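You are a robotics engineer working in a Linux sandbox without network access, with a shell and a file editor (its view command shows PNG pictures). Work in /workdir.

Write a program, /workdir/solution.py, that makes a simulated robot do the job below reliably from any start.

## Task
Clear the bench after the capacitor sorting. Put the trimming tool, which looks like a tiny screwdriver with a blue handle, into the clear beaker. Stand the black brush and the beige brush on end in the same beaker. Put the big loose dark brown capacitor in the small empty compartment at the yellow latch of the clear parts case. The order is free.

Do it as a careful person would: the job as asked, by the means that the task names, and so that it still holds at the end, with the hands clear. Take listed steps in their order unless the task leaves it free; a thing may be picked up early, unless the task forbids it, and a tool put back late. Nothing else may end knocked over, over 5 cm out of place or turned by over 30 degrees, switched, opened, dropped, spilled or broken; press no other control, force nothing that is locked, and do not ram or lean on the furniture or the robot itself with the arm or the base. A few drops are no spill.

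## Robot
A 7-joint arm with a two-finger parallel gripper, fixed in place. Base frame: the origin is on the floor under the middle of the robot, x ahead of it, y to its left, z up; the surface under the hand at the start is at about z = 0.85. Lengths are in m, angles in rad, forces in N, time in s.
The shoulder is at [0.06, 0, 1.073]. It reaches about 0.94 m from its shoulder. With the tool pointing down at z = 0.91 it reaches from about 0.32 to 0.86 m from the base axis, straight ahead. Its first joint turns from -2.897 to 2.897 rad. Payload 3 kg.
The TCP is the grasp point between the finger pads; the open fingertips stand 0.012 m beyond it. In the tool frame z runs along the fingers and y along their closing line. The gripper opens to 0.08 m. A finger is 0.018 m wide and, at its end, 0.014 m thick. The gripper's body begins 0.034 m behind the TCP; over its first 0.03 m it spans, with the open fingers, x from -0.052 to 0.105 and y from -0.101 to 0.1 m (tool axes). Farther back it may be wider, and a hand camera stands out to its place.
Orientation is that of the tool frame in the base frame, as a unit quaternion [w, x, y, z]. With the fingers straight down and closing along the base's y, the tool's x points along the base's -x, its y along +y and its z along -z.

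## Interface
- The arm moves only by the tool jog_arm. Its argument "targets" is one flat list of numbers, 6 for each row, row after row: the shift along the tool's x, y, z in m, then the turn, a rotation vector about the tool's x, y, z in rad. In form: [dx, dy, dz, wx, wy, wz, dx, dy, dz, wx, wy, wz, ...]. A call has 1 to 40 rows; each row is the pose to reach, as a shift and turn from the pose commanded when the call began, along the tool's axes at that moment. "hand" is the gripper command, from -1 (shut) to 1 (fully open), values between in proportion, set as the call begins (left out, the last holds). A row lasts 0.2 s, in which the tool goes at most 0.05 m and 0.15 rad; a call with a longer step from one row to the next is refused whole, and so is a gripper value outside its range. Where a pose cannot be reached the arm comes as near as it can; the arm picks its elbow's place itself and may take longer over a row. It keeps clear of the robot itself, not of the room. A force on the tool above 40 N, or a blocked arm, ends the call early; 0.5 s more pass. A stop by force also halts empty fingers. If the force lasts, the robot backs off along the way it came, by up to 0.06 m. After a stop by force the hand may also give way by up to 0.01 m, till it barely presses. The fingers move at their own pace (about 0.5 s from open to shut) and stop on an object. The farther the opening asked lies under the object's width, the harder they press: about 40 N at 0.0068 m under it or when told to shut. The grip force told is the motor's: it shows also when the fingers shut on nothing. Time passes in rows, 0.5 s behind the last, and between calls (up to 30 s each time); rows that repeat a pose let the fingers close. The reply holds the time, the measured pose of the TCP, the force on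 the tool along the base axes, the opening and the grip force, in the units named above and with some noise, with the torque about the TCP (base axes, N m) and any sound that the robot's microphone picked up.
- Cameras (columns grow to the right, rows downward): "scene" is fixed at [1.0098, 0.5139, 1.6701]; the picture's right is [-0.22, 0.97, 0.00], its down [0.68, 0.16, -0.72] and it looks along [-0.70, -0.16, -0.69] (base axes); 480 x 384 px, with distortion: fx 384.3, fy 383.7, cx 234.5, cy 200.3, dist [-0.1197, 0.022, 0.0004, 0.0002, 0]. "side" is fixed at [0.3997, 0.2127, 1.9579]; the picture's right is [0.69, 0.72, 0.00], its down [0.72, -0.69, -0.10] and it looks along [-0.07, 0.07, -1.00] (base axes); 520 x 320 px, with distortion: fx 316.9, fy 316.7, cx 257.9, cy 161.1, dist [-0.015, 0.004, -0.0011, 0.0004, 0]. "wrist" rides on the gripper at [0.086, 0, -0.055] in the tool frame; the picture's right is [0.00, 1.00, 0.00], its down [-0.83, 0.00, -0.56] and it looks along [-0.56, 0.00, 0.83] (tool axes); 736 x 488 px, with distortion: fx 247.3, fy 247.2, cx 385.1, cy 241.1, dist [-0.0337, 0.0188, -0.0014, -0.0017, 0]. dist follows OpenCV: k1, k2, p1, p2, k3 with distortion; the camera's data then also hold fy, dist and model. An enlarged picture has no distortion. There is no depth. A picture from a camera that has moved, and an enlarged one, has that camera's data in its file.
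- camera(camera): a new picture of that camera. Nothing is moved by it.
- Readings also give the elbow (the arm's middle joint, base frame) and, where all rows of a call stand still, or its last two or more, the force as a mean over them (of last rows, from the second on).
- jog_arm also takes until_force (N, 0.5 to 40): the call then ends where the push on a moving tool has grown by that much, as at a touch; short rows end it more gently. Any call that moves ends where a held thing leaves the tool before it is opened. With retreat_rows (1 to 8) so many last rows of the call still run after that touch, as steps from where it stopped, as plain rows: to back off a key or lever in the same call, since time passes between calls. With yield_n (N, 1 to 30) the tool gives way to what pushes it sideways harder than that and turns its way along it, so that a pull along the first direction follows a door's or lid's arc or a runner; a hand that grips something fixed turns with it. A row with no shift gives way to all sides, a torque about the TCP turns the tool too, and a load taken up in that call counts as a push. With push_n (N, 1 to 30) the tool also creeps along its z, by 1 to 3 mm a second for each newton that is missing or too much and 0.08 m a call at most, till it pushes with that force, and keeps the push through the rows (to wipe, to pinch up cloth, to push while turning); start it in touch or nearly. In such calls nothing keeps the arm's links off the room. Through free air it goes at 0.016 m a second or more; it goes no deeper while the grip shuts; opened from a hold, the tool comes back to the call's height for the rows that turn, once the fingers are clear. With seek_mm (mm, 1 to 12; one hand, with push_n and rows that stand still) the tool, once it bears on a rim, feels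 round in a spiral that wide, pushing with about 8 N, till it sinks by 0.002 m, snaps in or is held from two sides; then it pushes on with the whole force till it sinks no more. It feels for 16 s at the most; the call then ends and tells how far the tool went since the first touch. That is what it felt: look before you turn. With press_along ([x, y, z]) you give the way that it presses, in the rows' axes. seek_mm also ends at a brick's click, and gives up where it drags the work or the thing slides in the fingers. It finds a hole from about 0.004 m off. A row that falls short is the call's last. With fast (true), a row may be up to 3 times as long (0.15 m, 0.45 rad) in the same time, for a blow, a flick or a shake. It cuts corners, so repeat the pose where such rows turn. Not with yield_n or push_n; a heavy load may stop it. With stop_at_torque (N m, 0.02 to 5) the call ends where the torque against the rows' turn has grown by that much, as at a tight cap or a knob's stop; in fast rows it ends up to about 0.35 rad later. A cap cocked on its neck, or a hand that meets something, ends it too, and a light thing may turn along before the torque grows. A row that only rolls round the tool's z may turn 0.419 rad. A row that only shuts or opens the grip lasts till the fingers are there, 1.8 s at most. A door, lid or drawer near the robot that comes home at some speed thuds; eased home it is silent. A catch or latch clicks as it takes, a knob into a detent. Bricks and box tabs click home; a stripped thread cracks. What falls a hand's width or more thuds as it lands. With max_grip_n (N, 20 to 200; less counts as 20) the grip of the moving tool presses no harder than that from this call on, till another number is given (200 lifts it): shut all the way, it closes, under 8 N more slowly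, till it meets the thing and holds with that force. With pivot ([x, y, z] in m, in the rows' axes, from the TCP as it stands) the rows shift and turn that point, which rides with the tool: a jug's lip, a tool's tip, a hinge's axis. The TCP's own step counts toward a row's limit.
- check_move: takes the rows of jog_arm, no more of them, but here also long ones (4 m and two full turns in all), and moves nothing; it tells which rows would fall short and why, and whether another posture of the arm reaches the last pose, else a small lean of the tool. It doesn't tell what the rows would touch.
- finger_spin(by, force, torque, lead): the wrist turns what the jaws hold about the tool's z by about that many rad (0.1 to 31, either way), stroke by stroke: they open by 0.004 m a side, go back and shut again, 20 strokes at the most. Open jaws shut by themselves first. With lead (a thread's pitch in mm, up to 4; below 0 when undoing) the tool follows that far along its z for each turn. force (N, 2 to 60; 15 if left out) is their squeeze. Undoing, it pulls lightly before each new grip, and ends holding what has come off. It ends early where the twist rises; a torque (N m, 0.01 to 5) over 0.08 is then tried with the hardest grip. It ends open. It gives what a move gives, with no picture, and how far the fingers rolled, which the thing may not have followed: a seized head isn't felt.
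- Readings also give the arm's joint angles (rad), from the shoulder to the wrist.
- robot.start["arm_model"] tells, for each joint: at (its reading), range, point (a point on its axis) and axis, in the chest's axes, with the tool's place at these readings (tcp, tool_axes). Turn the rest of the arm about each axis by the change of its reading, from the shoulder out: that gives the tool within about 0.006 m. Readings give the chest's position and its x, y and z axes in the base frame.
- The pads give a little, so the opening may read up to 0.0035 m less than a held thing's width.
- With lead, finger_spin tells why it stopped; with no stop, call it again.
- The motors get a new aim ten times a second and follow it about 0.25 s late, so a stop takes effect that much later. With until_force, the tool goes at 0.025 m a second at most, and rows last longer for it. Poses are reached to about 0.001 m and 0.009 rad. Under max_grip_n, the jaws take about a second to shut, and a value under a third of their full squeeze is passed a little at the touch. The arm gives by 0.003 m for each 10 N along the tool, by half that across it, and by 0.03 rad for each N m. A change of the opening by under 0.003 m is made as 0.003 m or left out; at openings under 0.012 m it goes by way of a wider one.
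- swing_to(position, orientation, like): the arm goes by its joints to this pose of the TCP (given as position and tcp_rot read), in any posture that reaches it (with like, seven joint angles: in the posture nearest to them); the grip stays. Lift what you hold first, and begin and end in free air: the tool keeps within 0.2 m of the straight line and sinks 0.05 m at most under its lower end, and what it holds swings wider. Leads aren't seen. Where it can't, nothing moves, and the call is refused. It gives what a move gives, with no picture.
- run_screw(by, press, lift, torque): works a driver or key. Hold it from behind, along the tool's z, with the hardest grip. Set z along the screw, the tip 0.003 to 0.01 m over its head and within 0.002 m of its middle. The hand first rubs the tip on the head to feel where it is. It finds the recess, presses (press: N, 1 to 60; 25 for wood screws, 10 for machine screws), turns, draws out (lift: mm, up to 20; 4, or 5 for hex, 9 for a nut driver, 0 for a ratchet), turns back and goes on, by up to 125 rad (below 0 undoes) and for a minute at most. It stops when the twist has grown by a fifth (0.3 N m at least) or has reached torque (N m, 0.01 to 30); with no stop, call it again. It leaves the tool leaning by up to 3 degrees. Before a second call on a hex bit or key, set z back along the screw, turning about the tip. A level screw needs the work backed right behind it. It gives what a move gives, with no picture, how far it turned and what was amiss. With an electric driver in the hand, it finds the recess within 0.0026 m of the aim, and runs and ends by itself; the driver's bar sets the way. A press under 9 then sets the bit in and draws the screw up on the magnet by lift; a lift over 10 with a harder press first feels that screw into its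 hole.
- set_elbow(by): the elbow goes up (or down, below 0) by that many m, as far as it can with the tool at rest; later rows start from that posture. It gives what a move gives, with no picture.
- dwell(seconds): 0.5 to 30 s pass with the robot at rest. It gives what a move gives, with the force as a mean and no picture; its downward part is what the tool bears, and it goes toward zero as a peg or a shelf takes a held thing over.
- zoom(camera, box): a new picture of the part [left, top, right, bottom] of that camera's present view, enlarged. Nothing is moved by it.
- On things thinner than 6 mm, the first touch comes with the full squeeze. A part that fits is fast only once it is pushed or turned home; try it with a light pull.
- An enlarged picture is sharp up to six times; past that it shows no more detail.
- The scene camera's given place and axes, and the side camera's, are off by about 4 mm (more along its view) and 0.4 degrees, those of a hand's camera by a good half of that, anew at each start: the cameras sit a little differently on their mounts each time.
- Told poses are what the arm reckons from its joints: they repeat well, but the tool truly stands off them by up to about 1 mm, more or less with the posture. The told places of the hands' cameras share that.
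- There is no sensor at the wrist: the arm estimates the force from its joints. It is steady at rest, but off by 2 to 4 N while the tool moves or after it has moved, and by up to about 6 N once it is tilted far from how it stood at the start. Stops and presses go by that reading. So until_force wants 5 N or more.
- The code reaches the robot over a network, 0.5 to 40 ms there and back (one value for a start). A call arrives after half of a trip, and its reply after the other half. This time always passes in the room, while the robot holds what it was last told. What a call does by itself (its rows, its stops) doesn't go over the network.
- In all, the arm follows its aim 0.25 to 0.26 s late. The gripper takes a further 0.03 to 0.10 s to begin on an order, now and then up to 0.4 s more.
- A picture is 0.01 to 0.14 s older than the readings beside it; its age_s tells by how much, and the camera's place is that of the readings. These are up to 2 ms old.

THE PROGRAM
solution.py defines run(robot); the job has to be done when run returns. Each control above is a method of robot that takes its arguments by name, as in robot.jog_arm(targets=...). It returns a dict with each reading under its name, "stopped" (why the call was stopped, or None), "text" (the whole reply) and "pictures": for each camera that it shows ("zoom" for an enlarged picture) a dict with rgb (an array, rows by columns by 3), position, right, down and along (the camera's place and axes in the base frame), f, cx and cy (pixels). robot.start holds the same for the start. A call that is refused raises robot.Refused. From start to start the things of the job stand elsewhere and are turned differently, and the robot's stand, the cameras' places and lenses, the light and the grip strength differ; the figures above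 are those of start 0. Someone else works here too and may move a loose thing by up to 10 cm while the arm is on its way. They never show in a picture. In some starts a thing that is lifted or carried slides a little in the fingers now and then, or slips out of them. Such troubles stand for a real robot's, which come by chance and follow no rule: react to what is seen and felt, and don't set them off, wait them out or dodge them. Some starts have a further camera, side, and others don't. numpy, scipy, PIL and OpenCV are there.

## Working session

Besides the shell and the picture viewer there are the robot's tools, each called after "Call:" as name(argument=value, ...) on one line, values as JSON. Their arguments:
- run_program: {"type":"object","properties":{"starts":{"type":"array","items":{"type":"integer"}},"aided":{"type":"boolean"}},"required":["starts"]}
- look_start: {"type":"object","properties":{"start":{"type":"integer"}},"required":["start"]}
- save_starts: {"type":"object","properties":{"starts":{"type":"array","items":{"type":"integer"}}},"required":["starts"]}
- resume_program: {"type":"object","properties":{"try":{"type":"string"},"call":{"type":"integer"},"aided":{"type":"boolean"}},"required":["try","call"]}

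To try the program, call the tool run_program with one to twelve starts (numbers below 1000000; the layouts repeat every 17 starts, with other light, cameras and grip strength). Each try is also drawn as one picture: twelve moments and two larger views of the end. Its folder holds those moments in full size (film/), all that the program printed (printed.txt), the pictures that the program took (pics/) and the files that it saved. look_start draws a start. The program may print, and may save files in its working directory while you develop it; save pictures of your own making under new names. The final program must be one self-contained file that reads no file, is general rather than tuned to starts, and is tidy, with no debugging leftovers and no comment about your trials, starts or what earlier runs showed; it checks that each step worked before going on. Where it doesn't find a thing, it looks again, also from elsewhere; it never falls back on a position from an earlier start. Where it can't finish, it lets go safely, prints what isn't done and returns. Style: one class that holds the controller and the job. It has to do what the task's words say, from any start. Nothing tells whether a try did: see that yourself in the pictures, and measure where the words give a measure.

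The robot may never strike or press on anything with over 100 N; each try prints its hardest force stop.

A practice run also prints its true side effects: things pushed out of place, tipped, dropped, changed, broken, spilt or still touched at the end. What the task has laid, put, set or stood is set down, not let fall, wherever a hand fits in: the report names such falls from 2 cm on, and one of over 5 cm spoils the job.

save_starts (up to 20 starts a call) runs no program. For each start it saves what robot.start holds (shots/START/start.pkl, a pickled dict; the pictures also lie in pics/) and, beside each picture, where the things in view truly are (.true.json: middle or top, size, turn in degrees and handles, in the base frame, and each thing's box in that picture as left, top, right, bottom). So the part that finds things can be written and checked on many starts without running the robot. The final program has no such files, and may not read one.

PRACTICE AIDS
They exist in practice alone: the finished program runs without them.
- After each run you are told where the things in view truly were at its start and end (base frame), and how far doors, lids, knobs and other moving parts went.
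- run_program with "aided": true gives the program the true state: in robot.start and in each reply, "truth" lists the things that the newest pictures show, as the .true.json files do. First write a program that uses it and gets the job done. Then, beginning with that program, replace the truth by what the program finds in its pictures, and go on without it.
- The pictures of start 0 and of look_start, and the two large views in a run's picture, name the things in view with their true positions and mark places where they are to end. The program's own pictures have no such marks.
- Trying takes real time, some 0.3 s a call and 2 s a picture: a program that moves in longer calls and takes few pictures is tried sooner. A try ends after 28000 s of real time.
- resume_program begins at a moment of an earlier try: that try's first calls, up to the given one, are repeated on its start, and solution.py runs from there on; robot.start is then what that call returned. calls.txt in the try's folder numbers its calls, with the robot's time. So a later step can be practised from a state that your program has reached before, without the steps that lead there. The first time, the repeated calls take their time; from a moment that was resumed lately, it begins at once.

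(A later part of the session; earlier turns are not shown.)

```bash
cd /workdir && sed -n 330,660p dev/final.py
```

```text
    def disc(size):
        return cv2.getStructuringElement(cv2.MORPH_ELLIPSE, (int(size) | 1,) * 2)

    @staticmethod
    def square(size):
        return np.ones((int(size) | 1,) * 2, np.uint8)

    @staticmethod
    def pixels(view, points):
        rays = (points - view["eye"]).astype(np.float32) @ view["lens"].T.astype(np.float32)
        return rays[..., :2] / np.maximum(rays[..., 2:], 1e-3)

    def sample(self, view, layer, points, interpolation=cv2.INTER_LINEAR):
        at = self.pixels(view, points)
        return cv2.remap(view[layer], at.reshape(len(at), -1, 2), None, interpolation).reshape(at.shape[:-1])

    def look(self):
        return self.digest(self.robot.camera(camera="wrist")["pictures"]["wrist"])

    def digest(self, picture):
        """Undistorts a wrist picture and splits it into layers that depend little on the light."""
        fx, fy = picture["f"], picture.get("fy", picture["f"])
        matrix = np.array([[fx, 0, picture["cx"]], [0, fy, picture["cy"]], [0, 0, 1]])
        rgb = cv2.undistort(picture["rgb"], matrix, np.array(picture.get("dist", np.zeros(5))))
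        position, axes = self.tool()
        view = dict(eye=picture["position"] + axes @ self.mount, tcp=position, axes=axes,
                    lens=matrix @ np.array([picture["right"], picture["down"], picture["along"]]))
        seen = np.pad(np.ones(np.subtract(rgb.shape[:2], 6), np.uint8), 3)
        for part in self.finger_parts(self.now["width"]):
            cv2.fillConvexPoly(seen, cv2.convexHull(self.pixels(view, position + part @ axes.T).astype(np.int32)), 0)
        seen[int(self.pixels(view, position + axes @ [0.019, 0, -0.034])[1]):] = 0
        seen = cv2.erode(seen, self.disc(15), borderValue=1)
        smooth = cv2.GaussianBlur(rgb.astype(np.float32), (0, 0), 0.7) + 4
        grey = smooth.mean(2)
        white = np.median(smooth[(seen > 0) & (grey > 0.75 * np.percentile(grey[seen > 0], 93))], 0)
        scale = fx / max(view["eye"][2] - BENCH, 0.12)
        shade = grey / cv2.morphologyEx(cv2.GaussianBlur(grey, (0, 0), 1.5), cv2.MORPH_CLOSE, self.square(0.05 * scale))
        warm = np.log(smooth[..., 0] / smooth[..., 2] * white[2] / white[0])
        red, green = smooth[..., 0] / white[0], smooth[..., 1] / smooth[..., 0]
        ramp = self.ramp
        dark = ramp(shade, 0.65, 0.45)
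        solid = np.maximum(ramp(shade, 0.68, 0.5), ramp(np.abs(warm), 0.12, 0.28))
        view.update(
            seen=seen.astype(np.float32), grey=grey, shade=shade,
            lump=cv2.morphologyEx(solid, cv2.MORPH_CLOSE, self.disc(0.008 * scale)),
            blue=ramp(-warm, 0.35, 0.7) * ramp(shade, 0.65, 0.5),
            black=dark * ramp(np.abs(warm), 0.4, 0.22),
            brown=dark * ramp(warm, 0.1, 0.3),
            warm=ramp(warm, 0.1, 0.28),
            tan=ramp(warm, 0.12, 0.32) * ramp(warm, 1.3, 1.0) * ramp(shade, 0.3, 0.45),
            yellow=ramp(warm, 0.5, 1.1) * ramp(green, 0.4, 0.55) * ramp(red, 0.4, 0.6),
            line=ramp(grey / cv2.morphologyEx(grey, cv2.MORPH_CLOSE, self.disc(4 + 0.004 * scale)), 0.95, 0.72),
            bare=(cv2.morphologyEx(solid, cv2.MORPH_CLOSE, self.disc(0.016 * scale)) < 0.3) * grey / white.mean())
        for layer, dx, dy in (("sides", 1, 0), ("ends", 0, 1)):
            slope = np.linalg.norm(cv2.Sobel(cv2.GaussianBlur(smooth, (0, 0), 0.6), cv2.CV_32F, dx, dy), axis=2)
            view[layer] = slope / (cv2.dilate(slope, np.ones((1 + 8 * dy, 1 + 8 * dx), np.uint8)) + 25)
        return view

    def climb(self, score, start, spread, rounds=7):
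        """Refines a guess by ever narrower random trials."""
        best, spread = np.array(start, float), np.array(spread, float)
        for _ in range(rounds):
            trials = best + self.rng.normal(size=(250, len(best))) * spread
            trials[0] = best
            best = trials[np.argsort(-score(trials))[:8]].mean(0)
            spread = spread * 0.62
        return best, float(score(best[None])[0])

    def calibrate(self, views):
        """Finds how the camera sits on its mount from the edges of the dark finger pads."""
        x, y, z = PAD_CORNER
        share = np.linspace(0.15, 0.85, 10)[:, None]
        edge = np.vstack([share * [0, 0, 0.016], share * [-2 * x, 0, 0]]) + [x, y + self.now["width"] / 2, z]

        def contrast(shifts):
            total = 0
            for view, offset in itertools.product(views, (0.0003, 0.0006, 0.001, -0.0003, -0.0006, -0.001)):
                points = edge + [0, offset, 0]
                points = np.vstack([points, points * [1, -1, 1]]) - shifts[:, None]
                grey = self.sample(view, "grey", view["tcp"] + points @ view["axes"].T)
                total += np.sign(offset) * np.log(grey + 1).mean(1)
            return total / 3 / len(views)

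        shift, fit = self.climb(contrast, np.zeros(3), [0.003] * 3, 10)
        if fit > 0.3:
            self.mount = self.mount + shift
            for view in views:
                view["eye"] = view["eye"] + view["axes"] @ shift

    def patch(self, view, layer, centre, along, across, lengths, widths):
        """Mean of a layer over a small lattice, for each of many poses."""
        s, t = (v.reshape(-1, 1) for v in np.meshgrid(lengths, widths))
        points = centre[:, None] + s * along[:, None] + t * across[:, None]
        seen = self.sample(view, "seen", points)
        return (self.sample(view, layer, points) * seen).sum(1) / np.maximum(seen.sum(1), 0.3 * len(s))

    def likeness(self, view, name, centre, along, step=0.003, colour=None):
        """How well the picture shows a thing at each of many poses, 1 at best."""
        shape = THINGS[name]
        half, radius, colour = shape["half"], shape["radius"], colour or shape["colour"]
        sight = centre - view["eye"]
        distance = np.linalg.norm(sight, axis=1, keepdims=True)
        across = np.cross(along, sight / distance)
        across /= np.linalg.norm(across, axis=1, keepdims=True) + 1e-9
        end_on = np.abs((along * sight).sum(1, keepdims=True)) / distance
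        along = along + np.cross(sight / distance, across) * end_on * 0.7 * radius / half

        def mean(layer, lengths, widths):
            return self.patch(view, layer, centre, along, across, lengths, widths)

        body = np.linspace(0.001 - half, half - 0.001, int(2 * half / step) + 2)
        inner = np.linspace(0.001 - radius, radius - 0.001, 4)
        outer = radius + np.array([0.0015, 0.004])
        ends, beyond = half - np.array([0.001, 0.003]), half + np.array([0.001, 0.003, 0.006])
        score = 0.75 * (mean(colour, body, inner) - mean(colour, body, np.r_[-outer, outer]))
        if name in (BLACK, BEIGE):
            bristles = half + np.linspace(0.012, 0.026, 5)
            tuft = mean("brown", bristles, inner[1:3]) - mean("brown", beyond + 0.027, inner[1:3])
            return score + 0.25 * (mean(colour, -ends, inner) - mean(colour, -beyond, inner) + tuft - 1)
        score += 0.25 * (mean(colour, np.r_[-ends, ends], inner) - mean(colour, np.r_[-beyond, beyond], inner))
        if name == CAPACITOR:
            brown = self.ramp(mean("brown", body, np.linspace(0.002 - radius, radius - 0.002, 7)), 0, 0.15)
            score += (0.1 + 0.3 * self.ramp(distance[:, 0], 0.42, 0.3)) * (brown - 1)
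            around = [mean(colour, side * (half + np.array([0.011, 0.015])), inner) for side in (1, -1)]
            around += [mean(colour, body, side * (radius + np.array([0.006, 0.01]))) for side in (1, -1)]
            score -= 0.35 * np.max(around, 0)
        return score

    def find(self, view, name, around, half):
        """Poses at which the picture shows a thing near a place, the best first."""
        finder = {BEAKER: self.find_rim, LATCH: self.find_latch}.get(name)
        found = finder(view, around, half) if finder else self.find_lying(view, name, around, half)
        return sorted(found, key=lambda pose: -pose["fit"])

    def find_lying(self, view, name, around, half):
        z = BENCH + THINGS[name]["rest"]

        def score(x, step=0.003):
            return self.likeness(view, name, np.c_[x[:, :2], np.full(len(x), z)], self.heading(x[:, 2]), step)

        cells = self.grid(around, half, 0.004, z)
        filled = self.sample(view, THINGS[name]["colour"], cells) * self.sample(view, "seen", cells)
        cells = cells[(filled > 0.5) & (cv2.blur(filled, (13, 13)) < 0.55) & (self.apart(cells, SHOULDER) < 0.8)]
        if not len(cells):
            return []
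        angles = np.arange(0, 2 * np.pi, 0.13) if name in (BLACK, BEIGE) else np.arange(0, np.pi, 0.2)
        scores = np.array([score(np.c_[cells[:, :2], np.full(len(cells), angle)], 0.015) for angle in angles])
        best = scores.max(0)
        found = []
        while len(found) < 6 and best.max() > 0.15:
            k = best.argmax()
            one_way = self.climb(score, [*cells[k, :2], angles[scores[:, k].argmax()]], [0.003, 0.003, 0.08])
            turned = one_way[0] + [0, 0, np.pi] + np.arange(-0.03, 0.03, 0.002)[:, None] * self.heading(one_way[0][2])
            other_way = self.climb(score, turned[score(turned).argmax()], [0.002, 0.002, 0.04])
            both_ways = [dict(centre=np.r_[x[:2], z], along=self.heading(x[2]), fit=fit)
                         for x, fit in (one_way, other_way)]
            if name == TOOL:
                min(both_ways, key=lambda pose: self.blade(view, pose["centre"], pose["along"]))["fit"] -= 0.1
            found += both_ways
            best[self.apart(cells, cells[k]) < 0.04] = 0
        return found

    def blade(self, view, centre, along):
        """Strength of a thin line leaving the tool's handle this way."""
        lengths, widths = np.linspace(0.028, 0.056, 30), np.linspace(-0.006, 0.006, 25)
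        points = centre + lengths[:, None, None] * along + widths[:, None] * np.cross(UP, along)
        profile = np.median(self.sample(view, "shade", points), 0)
        return np.abs(profile[8:-8] - (profile[3:-13] + profile[13:-3]) / 2).max()

    def find_rim(self, view, around, half):
        ring = self.heading(np.arange(0, 2 * np.pi, np.pi / 24))

        def score(x):
            centre = np.c_[x, np.full(len(x), RIM_Z)][:, None]
            on, inside, outside = (self.sample(view, "line", centre + ring * (RIM_RADIUS + d))
                                   for d in (0, -0.004, 0.005))
            seen = self.sample(view, "seen", centre + ring * RIM_RADIUS)
            return ((on - (inside + outside) / 2) * seen).mean(1) / np.maximum(seen.mean(1), 0.75)

        cells = self.grid(around, half + 0.04, 0.0015, RIM_Z)
        off_rim = np.abs(self.apart(self.grid([0, 0], 0.042, 0.0015, 0.0), [0, 0]) - RIM_RADIUS)
        on, beside = (np.exp(-((off_rim - d) / 0.001) ** 2) for d in (0, 0.0045))
        lines = self.sample(view, "line", cells) * self.sample(view, "seen", cells)
        response = cv2.filter2D(lines, -1, on / on.sum() - beside / beside.sum())
        x, fit = self.climb(score, cells.reshape(-1, 3)[response.argmax(), :2], [0.001, 0.001])
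        return [dict(centre=np.r_[x, RIM_Z], fit=fit)]

    def find_latch(self, view, around, half):
        """The middle of the latch's inner edge, and the way into the case."""
        span, depth = np.linspace(-0.029, 0.029, 12), np.linspace(-0.012, -0.002, 4)
        lip = np.array([0.0005, 0.0015, 0.003])

        def score(x):
            centre, inward = np.c_[x[:, :2], np.full(len(x), LATCH_Z)], self.heading(x[:, 2])

            def mean(lengths, widths):
                return self.patch(view, "yellow", centre, inward, np.cross(UP, inward), lengths, widths)

            ends = mean(depth, np.r_[lip - 0.0318, 0.0318 - lip]) - mean(depth, np.r_[-lip - 0.0318, 0.0318 + lip])
            edge = mean(-lip, span) - mean(lip, span)
            return (ends + edge + mean(depth - 0.004, span) - mean([-0.04, 0.01], span)) / 3

        cells = self.grid(around, half + 0.04, 0.002, LATCH_Z)
        mask = self.sample(view, "yellow", cells) * self.sample(view, "seen", cells) > 0.5
        count, labels, stats, _ = cv2.connectedComponentsWithStats(mask.astype(np.uint8))
        found = []
        for k in range(1, count):
            if 150 < stats[k, cv2.CC_STAT_AREA] < 900:
                points = cells[labels == k][:, :2]
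                middle = points.mean(0)
                inward = np.linalg.eigh(np.cov(points.T))[1][:, 0]
                inward = inward * np.sign(inward @ (middle - SHOULDER[:2]))
                guess = [*(middle + 0.011 * inward), np.arctan2(inward[1], inward[0])]
                x, fit = self.climb(score, guess, [0.003, 0.003, 0.1])
                found.append(dict(centre=np.r_[x[:2], LATCH_Z], along=self.heading(x[2]), fit=fit))
        return found

    def find_standing(self, views, name):
        """The pose at which several pictures show a rod with its foot on the beaker's floor."""
        shape = THINGS[name]
        floor = np.r_[self.known[BEAKER]["centre"][:2], BEAKER_FLOOR + 0.002]
        foot_to_middle = shape["tip"] if shape["down"] > 0 else shape["half"]
        colour = "warm" if name == BEIGE else shape["colour"]

        def poses(x):
            upward = np.c_[x[:, 2:], np.sqrt(np.maximum(1 - (x[:, 2:] ** 2).sum(1), 0.01))]
            return floor + x[:, :2] @ np.eye(2, 3) + upward * foot_to_middle, -shape["down"] * upward

        def score(x, step=0.006):
            outside = np.maximum(np.linalg.norm(x[:, :2], axis=1) - 0.033, 0)
            return np.mean([self.likeness(view, name, *poses(x), step, colour) for view in views], 0) - 30 * outside

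        directions = self.heading(self.rng.uniform(0, 2 * np.pi, (2, 16000)))[..., :2]
        feet, tops = directions * 0.03 * self.rng.uniform(0, 1, (2, 16000, 1)) ** 0.4
        rise = 0.05 if name == TOOL else 0.092
        trials = np.c_[feet, (tops - feet) / np.hypot(rise, self.apart(tops, feet))[:, None]]
        starts = trials[np.argsort(-score(trials, 0.02))[:4]]
        results = [self.climb(score, start, [0.004, 0.004, 0.05, 0.05]) for start in starts]
        x, fit = max(results, key=lambda result: result[1])
        centre, along = poses(x[None])
        return dict(centre=centre[0], along=along[0], fit=fit)

    def find_held(self, view):
        """The held rod's pose in the tool frame, from the outline of the face that it turns to the camera."""
        name, centre, along = (self.held[key] for key in ("name", "centre", "along"))
        shape = THINGS[name]
        half, grip, angle = shape["half"], -centre @ along, np.arctan2(along[2], along[0])
        sides = np.array([(s, y, 0.004) for s in np.linspace(0.004 - half, half - 0.004, 24)
                          for y in (shape["radius"] - 0.0001, 0.0001 - shape["radius"])])
        tip = (shape["tip"], min(shape["tip_radius"] / 2, 0.003), min(shape["tip_radius"], 0.004))
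        ends = [(-half, 0.003, 0.004), (half, 0.003, 0.004), tip]
        ends = np.array([(s, y, h) for s, width, h in ends for y in np.linspace(-width, width, 4)])
        usual = np.array([0.018, 0.014, 0.35, 0.001, 0.015])
        bounds = np.c_[-usual, usual]
        bounds[0] = min(grip - half, -usual[0]), max(grip + half, usual[0])

        def poses(x):
            way = np.c_[np.cos(angle + x[:, 2]), x[:, 4], np.sin(angle + x[:, 2])]
            shift = x[:, [0]] * way + x[:, [1]] * np.cross([0, 1, 0], way) + x[:, [3]] * [0, 1, 0]
            return centre + grip * (along - way) + shift, way

        def score(x):
            middle, way = poses(x)
            across = np.broadcast_to([0.0, 1.0, 0.0], way.shape)
            axes = np.stack([way, across, np.cross(across, way) * np.sign(along[0])], 1)
            total = -0.035 * np.minimum(np.linalg.norm((x / usual)[:, :3], axis=1), 2)
            for layer, points, weight in (("sides", sides, 0.7), ("ends", ends, 0.3)):
                points = view["tcp"] + (middle[:, None] + points @ axes) @ view["axes"].T
                total += weight * self.sample(view, layer, points, cv2.INTER_CUBIC).mean(1)
            return total

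        best = optimize.differential_evolution(
            lambda x: -score(x.T), bounds, strategy="rand1bin", popsize=60, maxiter=90, tol=0, mutation=(0.3, 0.8),
            recombination=0.9, seed=0, polish=False, x0=np.zeros(5), updating="deferred", vectorized=True)
        middle, way = poses(best.x[None] * [1, 1, 1, 0, 0])
        return dict(centre=middle[0], along=way[0], fit=-best.fun)

    # Looking for things

    def look_from(self, pose):
        self.travel(pose, None if self.held else 0.08)
        return self.look()

    def viewpoint(self, angle, radius, height, yaw, tilt):
        """The hand's pose that puts the camera at an angle and radius from the shoulder and a height over the bench."""
        eye = np.r_[(SHOULDER + radius * self.heading(angle))[:2], BENCH + height]
        return np.r_[eye - self.frame(yaw, tilt) @ CAMERA, yaw, tilt]

    def look_at(self, place, height):
        """Looks down on a place from straight above, as far as the arm reaches."""
        angle, radius = self.azimuth(place), np.clip(self.apart(place, SHOULDER), 0.25, 0.78)
        poses = [self.viewpoint(angle, radius, height, angle + np.pi + turn, 0.35) for turn in np.arange(-1.4, 3, 0.7)]
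        return self.look_from(min(poses, key=lambda pose: self.strain(pose) + 0.1 * abs(pose[3] - self.yaw)))

    def survey(self, names, radius, height, shift=0.0):
        """Looks over all the bench within reach; returns for each name the likely poses, the best first."""
        angles = np.arange(1.7 - shift, -0.7, -0.55)
        if self.azimuth(self.now["position"]) < angles.mean():
            angles = angles[::-1]
        views = [self.look_from(self.viewpoint(angle, radius, height, angle + np.pi, 0.2)) for angle in angles]
        if not self.mount.any():
            self.calibrate(views)
        leads = {name: [] for name in names}
        for view, angle in zip(views, angles):
            self.chart(view)
            for name in names:
                leads[name] += self.find(view, name, SHOULDER + (radius + 0.12) * self.heading(angle), 0.42)
        top = self.bench_cells[cv2.erode(self.bench_top(), self.disc(7)) > 0]
        for name, poses in leads.items():
            leads[name] = []
            for pose in sorted(poses, key=lambda pose: -pose["fit"]):
                distinct = all(self.apart(pose["centre"], other["centre"]) > 0.04 for other in leads[name])
                if pose["fit"] > 0.6 * SURE[name] and distinct and (self.apart(top, pose["centre"]) < 0.004).any():
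                    leads[name].append(pose)
        return leads

    def note(self, name, pose):
        if name == BEAKER and BEAKER in self.known:
            for rod in set(self.stowed) - {CAPACITOR}:
                self.stowed[rod]["centre"] += pose["centre"] - self.known[BEAKER]["centre"]
        self.known[name] = pose

    def spot(self, view, name, around, half):
        """Notes where the picture surely shows a thing; False if it does not."""
        found = self.find(view, name, around, half)
        if found and found[0]["fit"] > SURE[name]:
            self.note(name, found[0])
            return True
        return False

    def confirm(self, view, name):
```

```bash
cd /workdir && sed -n 660,990p dev/final.py
```

```text
    def confirm(self, view, name):
        """A thing's pose in the picture if it still is where it was noted, else None."""
        noted = self.known[name]
        for pose in self.find(view, name, noted["centre"], 0.02):
            in_line = name == BEAKER or pose["along"] @ noted["along"] > 0.98
            if pose["fit"] > 0.65 * SURE[name] and self.apart(pose["centre"], noted["centre"]) < 0.007 and in_line:
                return pose
        return None

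    def locate(self, name):
        """Finds a thing from close by, searching the bench if need be; returns the picture that shows it."""
        def places():
            if name in self.known:
                yield self.known[name]["centre"]
            for sweep in ((0.4, 0.42, 0.27), (0.55, 0.32, 0.0)):
                yield from (pose["centre"] for pose in self.survey([name], *sweep)[name][:3])

        for place in places():
            for _ in range(3):
                view = self.look_at(place, 0.3 if name == BEAKER else 0.25)
                if not self.held:
                    self.chart(view)
                if not self.spot(view, name, place, 0.2):
                    break
                if self.apart(self.known[name]["centre"], place) < 0.05:
                    return view
                place = self.known[name]["centre"]
        self.known.pop(name, None)
        raise RuntimeError(f"the {name} is nowhere to be seen")

    def inspect_beaker(self):
        """Looks into the beaker from above and from two sides, and notes which rods stand in it and how.

        The tool lies wholly under the rim, so once seen there it counts even if the brushes cover it.
        """
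        for _ in range(3):
            views = [self.locate(BEAKER)]
            middle = self.known[BEAKER]["centre"]
            neutral = self.azimuth(middle) + np.pi
            yaws = neutral + np.array((0.4, 2.0) if self.yaw > neutral else (-1.2, 0.4))
            views += [self.look_from(np.r_[middle[:2], RIM_Z + 0.11, yaw, -0.35])
                      for yaw in yaws[np.argsort(np.abs(yaws - self.yaw))]]
            if self.confirm(views[-1], BEAKER):
                break
        for name in (TOOL, BLACK, BEIGE):
            pose = self.find_standing(views, name)
            on_bench = name in self.known and name not in self.stowed
            covered = name == TOOL and self.stowed.get(name, {}).get("fit")
            if pose["fit"] > (0.4 if on_bench else 0.18):
                self.stowed[name] = pose
                self.known.pop(name, None)
            elif not covered:
                self.stowed.pop(name, None)

    def compartment(self):
        return np.r_[(self.known[LATCH]["centre"] + 0.035 * self.known[LATCH]["along"])[:2], CASE_FLOOR]

    def inspect_case(self):
        """Looks into the compartment and notes whether the capacitor lies in it."""
        view = self.look_at(self.compartment(), 0.22)
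        if not self.spot(view, LATCH, self.known[LATCH]["centre"], 0.05):
            view = self.locate(LATCH)
        centre, inward = self.compartment() + 0.012 * UP, self.known[LATCH]["along"]
        across, lattice = np.cross(UP, inward), np.linspace(-0.028, 0.028, 40)
        brown = self.patch(view, "brown", centre[None], inward[None], across[None], lattice, lattice * 0.83)[0]
        if brown > 0.015:
            self.stowed[CAPACITOR] = dict(centre=centre, along=across, fit=brown)
            self.known.pop(CAPACITOR, None)
        else:
            self.stowed.pop(CAPACITOR, None)

    # Handling

    def grasp_pose(self, pose, grip, yaw, tilt):
        """The hand's pose with its pads' lowest corner beside the thing, just clear of the bench."""
        corner = 0.012 * np.sin(tilt) - 0.009 * np.cos(tilt) * np.sign(tilt)
        point = pose["centre"] + grip * pose["along"] - corner * self.heading(yaw)
        return np.r_[point[:2], BENCH + 0.012 * np.cos(tilt) + 0.009 * abs(np.sin(tilt)) + 0.0015, yaw, tilt]

    def grasps(self, name, pose, ground, final):
        """The grasps that the surroundings leave room for, the best first: to put a thing away, or else to move it."""
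        shape = THINGS[name]
        if not final:
            grips = (0.0,) if name == CAPACITOR else shape["half"] * np.array([0, 0.4, -0.4, 0.85, -0.85])
            ways, tilts, skews = (1, -1), (0.0, 0.4, -0.4, 0.7), (0.0, 0.3, -0.3, 0.6, -0.6)
        elif name == CAPACITOR:
            grips, ways, tilts, skews = (0.0,), (1, -1), (0.0,), (0.0,)
        else:
            grips, ways, tilts, skews = shape["grips"], (shape["down"],), (0.7, 0.56, 0.42), (0.0,)
        found = []
        for grip, way, tilt, skew, play in itertools.product(grips, ways, tilts, skews, (0.02, 0.01)):
            for yaw in self.yaws(pose["centre"], way * (pose["along"] + np.tan(skew) * np.cross(UP, pose["along"]))):
                goal = self.grasp_pose(pose, grip, yaw, tilt)
                cost = 2 * abs(tilt - tilts[0]) + 6 * abs(skew) + 50 * (0.02 - play) + 30 * abs(grip - grips[0])
                width = 2 * shape["radius"] + play + 0.025 * abs(skew)
                found.append(dict(goal=goal, grip=grip, width=width, cost=cost + self.strain(goal)))
        for grasp in sorted(found, key=lambda grasp: grasp["cost"]):
            if (grasp["cost"] < 2 or not final) and self.fits(ground, grasp["goal"], self.hand_points(grasp["width"])):
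                yield grasp

    def choose_grasp(self, name, final):
        for margin in (0.006, 0.002):
            for grasp in itertools.islice(self.grasps(name, self.known[name], self.relief(margin, name), final), 12):
                if self.reaches(grasp["goal"]):
                    return grasp
        return None

    def pick(self, name):
        """Takes a thing up; returns whether the grasp is one to put it away with. After two misses it is only moved."""
        view = self.locate(name)
        if BEAKER in self.known and not self.confirm(view, BEAKER):
            self.spot(view, BEAKER, self.known[BEAKER]["centre"], 0.12)
        self.misses[name] += 1
        grasp = self.choose_grasp(name, True) if self.misses[name] % 3 else None
        final = grasp is not None
        grasp = grasp or self.choose_grasp(name, False)
        if grasp is None:
            raise RuntimeError("there is no room for the fingers")
        self.travel(grasp["goal"] + 0.06 * RISE, grasp["width"])
        planned, pose = self.known[name], self.confirm(self.look(), name)
        if pose is None:
            raise RuntimeError("it is no longer under the hand")
        turn = np.cross(planned["along"], pose["along"])[2]
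        goal = self.grasp_pose(pose, grasp["grip"], grasp["goal"][3] + turn, grasp["goal"][4])
        self.move(np.r_[goal[:2], self.here()[2], goal[3:]])
        if self.sink(goal) > 0.004:
            raise RuntimeError("the hand met something on its way down")
        self.grip(0)
        if not -0.006 < self.now["width"] - 2 * THINGS[name]["radius"] < 0.003:
            raise RuntimeError("the fingers did not close on it")
        position, axes = self.tool()
        pinched = (pose["centre"] + grasp["grip"] * pose["along"] - position) @ axes * [1, 0, 1]
        along = pose["along"] @ axes * [1, 0, 1]
        along /= np.linalg.norm(along)
        self.held = dict(name=name, origin=goal, centre=pinched - grasp["grip"] * along, along=along)
        self.misses[name] = 0
        del self.known[name]
        self.move(self.here() + 0.03 * RISE, step=0.01)
        return final

    def has_slid(self, view):
        """Whether the held rod sits otherwise in the fingers than noted; if so, notes how."""
        if self.held["name"] == CAPACITOR:
            return False
        shape, pose = THINGS[self.held["name"]], self.find_held(view)
        if pose["fit"] < 0.6:
            raise RuntimeError("it sits askew in the fingers")
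        ends = np.outer([-shape["half"], shape["tip"]], pose["along"] - self.held["along"])
        shifts = np.linalg.norm(pose["centre"] - self.held["centre"] + ends, axis=1)
        if shifts.max() < 0.007:
            return False
        self.held.update(pose)
        if shifts.min() > 0.025:
            raise RuntimeError("it is held far from the planned grip")
        return True

    def let_go(self, play):
        self.end_hold()
        self.grip(self.now["width"] + play)

    def leave(self):
        self.let_go(0.016)
        self.move(self.here() + 0.05 * RISE, step=0.01)

    def free_places(self):
        """Poses that lay the held thing on a free part of the bench, each with the grasp that takes it from there."""
        name, along = self.held["name"], self.held["along"]
        ground = self.relief(0.015)
        tilt = float(np.clip(np.arctan(along[2] / along[0]), -0.4, 0.7))
        room = cv2.distanceTransform(self.bench_top() & (self.bareness > 0.5), cv2.DIST_L2, 3)[::8, ::8]
        cells = self.bench_cells[::8, ::8]
        costs = self.apart(cells, self.here()) + np.abs(self.apart(cells, SHOULDER) - 0.5)
        costs += 9 * (room < 8) - 0.012 * np.minimum(room, 20)
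        places = cells.reshape(-1, 3)[np.argsort(costs.ravel())[:60]]
        points = self.load_points(self.now["width"] + 0.02)
        for place, turn in itertools.product(places, (1.3, -1.0, 0.6, 1.9)):
            direction = self.heading(self.azimuth(place) + np.pi + turn) * THINGS[name].get("down", 1)
            grasp = next(self.grasps(name, dict(centre=place, along=direction), ground, True), None)
            for yaw in self.yaws(place, direction * np.sign(along[0])):
                axes = self.frame(yaw, tilt)
                height = BENCH - (points @ axes[2]).min() + 0.0005
                goal = np.r_[(place - axes @ self.held["centre"])[:2], height, yaw, tilt]
                if grasp and grasp["cost"] < 0.7 and self.fits(ground, goal, points):
                    yield goal, grasp["goal"]

    def lay_down(self):
        """Lays the held thing where it is easy to take again, or else where it came from."""
        places = itertools.islice(self.free_places(), 16)
        goal = next((goal for goal, grasp in places if self.reaches(goal) and self.reaches(grasp)), self.held["origin"])
        self.travel(goal + 0.02 * RISE)
        if self.sink(goal) > 0.02:
            self.bareness[self.apart(self.bench_cells, goal) < 0.02] = 0
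            self.move(self.here() + 0.03 * RISE, step=0.01)
            self.locate(BEAKER)
            raise RuntimeError("something is in the way on the bench")
        self.leave()

    def placements(self, middle, floor, attitudes, play):
        """For each yaw and tilt, the pose near a middle that gets the held thing lowest; the best first."""
        ground = self.relief(0.002)
        points = self.load_points(self.now["width"] + play)
        thing = self.thing_points(self.held["name"], self.held)
        offsets = self.grid([0, 0], 0.022, 0.002, 0.0)
        found = []
        for yaw, tilt in attitudes:
            axes = self.frame(yaw, tilt)
            places = middle + offsets.reshape(-1, 3)
            heights = self.lowest(ground, places, points @ axes.T).reshape(offsets.shape[:2]) + 0.002
            gaps = np.minimum(heights + (thing @ axes[2]).min() - floor, 0.06)
            costs = gaps + ndimage.gaussian_filter(gaps, 1.5, mode="constant", cval=0.06)
            k = costs.argmin()
            goal = np.r_[places[k, :2], heights.flat[k], yaw, tilt]
            found.append(dict(goal=goal, gap=gaps.flat[k], cost=costs.flat[k] + 0.01 * self.strain(goal)))
        return sorted(found, key=lambda placement: placement["cost"])

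    def choose_placement(self, play):
        name = self.held["name"]
        if name == CAPACITOR:
            middle, floor = self.compartment(), CASE_FLOOR
            along_wall = np.cross(UP, self.known[LATCH]["along"])
            attitudes = [(yaw, tilt) for way in (1, -1) for yaw in self.yaws(middle, way * along_wall)
                         for tilt in (-0.3, -0.15, 0.15, 0.3)]
        else:
            middle, floor = self.known[BEAKER]["centre"], BEAKER_FLOOR
            down = THINGS[name]["down"] * self.held["along"]
            upright = np.arctan2(down[2], down[0]) - np.pi / 2
            attitudes = [(self.azimuth(middle) + np.pi + turn, upright + lean)
                         for turn in np.arange(*WRIST_RANGE, 0.3) for lean in (0.17, 0.3)]
        widest_gap = THINGS[name]["gap"] if self.tries[name] < 3 else 0.042
        for placement in self.placements(middle, floor, attitudes, play)[:14]:
            if placement["gap"] < widest_gap and self.reaches(placement["goal"]):
                return placement["goal"]
        raise RuntimeError("the hand finds no way in")

    def stow(self):
        """Lowers the held thing into its place and lets go of it there."""
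        name = self.held["name"]
        mark = PLACES[name]
        play, height = (0.007, 0.11) if mark == BEAKER else (0.005, 0.06)
        touches = 0
        for _ in range(6):
            goal = self.choose_placement(play)
            above = goal + height * RISE
            view = self.look_from(np.r_[above[:4], max(above[4], -0.6)])
            slid = self.has_slid(view)
            if not self.confirm(view, mark):
                self.locate(mark)
            elif not slid:
                if above[4] < -0.6:
                    self.travel(above)
                if self.sink(goal) < 0.008:
                    self.let_go(play)
                    self.stowed[name] = self.known[name]
                    away = 0.015 * UP - 0.025 * self.frame(*goal[3:])[:, 2] if mark == BEAKER else 0.03 * UP
                    self.move(self.here() + np.r_[away, 0, 0], step=0.006)
                    self.move(self.here() + 0.05 * RISE, step=0.012, hand=-0.3)
                    return
                self.move(above, step=0.01)
                self.locate(mark)
                touches += 1
                if touches == 2:
                    break
        raise RuntimeError("it does not go in")

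    def put_away(self, name):
        print(f"Putting away the {name}.")
        if PLACES[name] not in self.known:
            self.locate(PLACES[name])
        if not self.pick(name):
            self.lay_down()
            if not self.pick(name):
                raise RuntimeError("it cannot be taken the right way")
        self.stow()

    def inspect(self, name):
        if PLACES[name] in self.known:
            (self.inspect_case if name == CAPACITOR else self.inspect_beaker)()

    def back_off(self):
        if self.now["width"] < 0.03:
            self.grip(self.now["width"] + 0.008)
        self.move(self.here() + max(BENCH + 0.15 - self.now["position"][2], 0.0) * RISE, step=0.012)

    def attempt(self, step, *arguments):
        """Runs a step; tells what went wrong, if anything, and returns whether it worked."""
        try:
            step(*arguments)
        except (RuntimeError, self.robot.Refused) as trouble:
            print(f"Trouble: {trouble}.")
            return False
        return True

    def recover(self):
        """Leaves the hand empty and in free air."""
        for _ in range(3):
            if self.held:
                self.attempt(self.lay_down)
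        if self.held:
            self.attempt(self.sink, self.here() + (BENCH - self.now["position"][2]) * RISE)
        self.attempt(self.leave if self.held else self.back_off)

    def get_bearings(self):
        self.known = {name: poses[0] for name, poses in self.survey(list(SURE), 0.42, 0.42).items() if poses}
        for mark in (LATCH, BEAKER):
            self.attempt(self.locate, mark)

    def run(self):
        """Takes the things in turn; one that keeps failing or is not found waits till the others are done."""
        self.attempt(self.get_bearings)
        while waiting := [name for name in THINGS if name not in self.stowed and self.tries[name] < TRIES]:
            name = min(waiting, key=lambda name: 2 * self.tries[name] // TRIES)
            self.tries[name] += 1
            if not self.attempt(self.put_away, name):
                self.recover()
            if name not in self.known:
                self.tries[name] += TRIES // 2
            self.attempt(self.inspect, name)
        missing = [name for name in THINGS if name not in self.stowed]
        print("Not put away: " + ", ".join(missing) if missing else "The bench is cleared.")


def run(robot):
    BenchJob(robot).run()
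```

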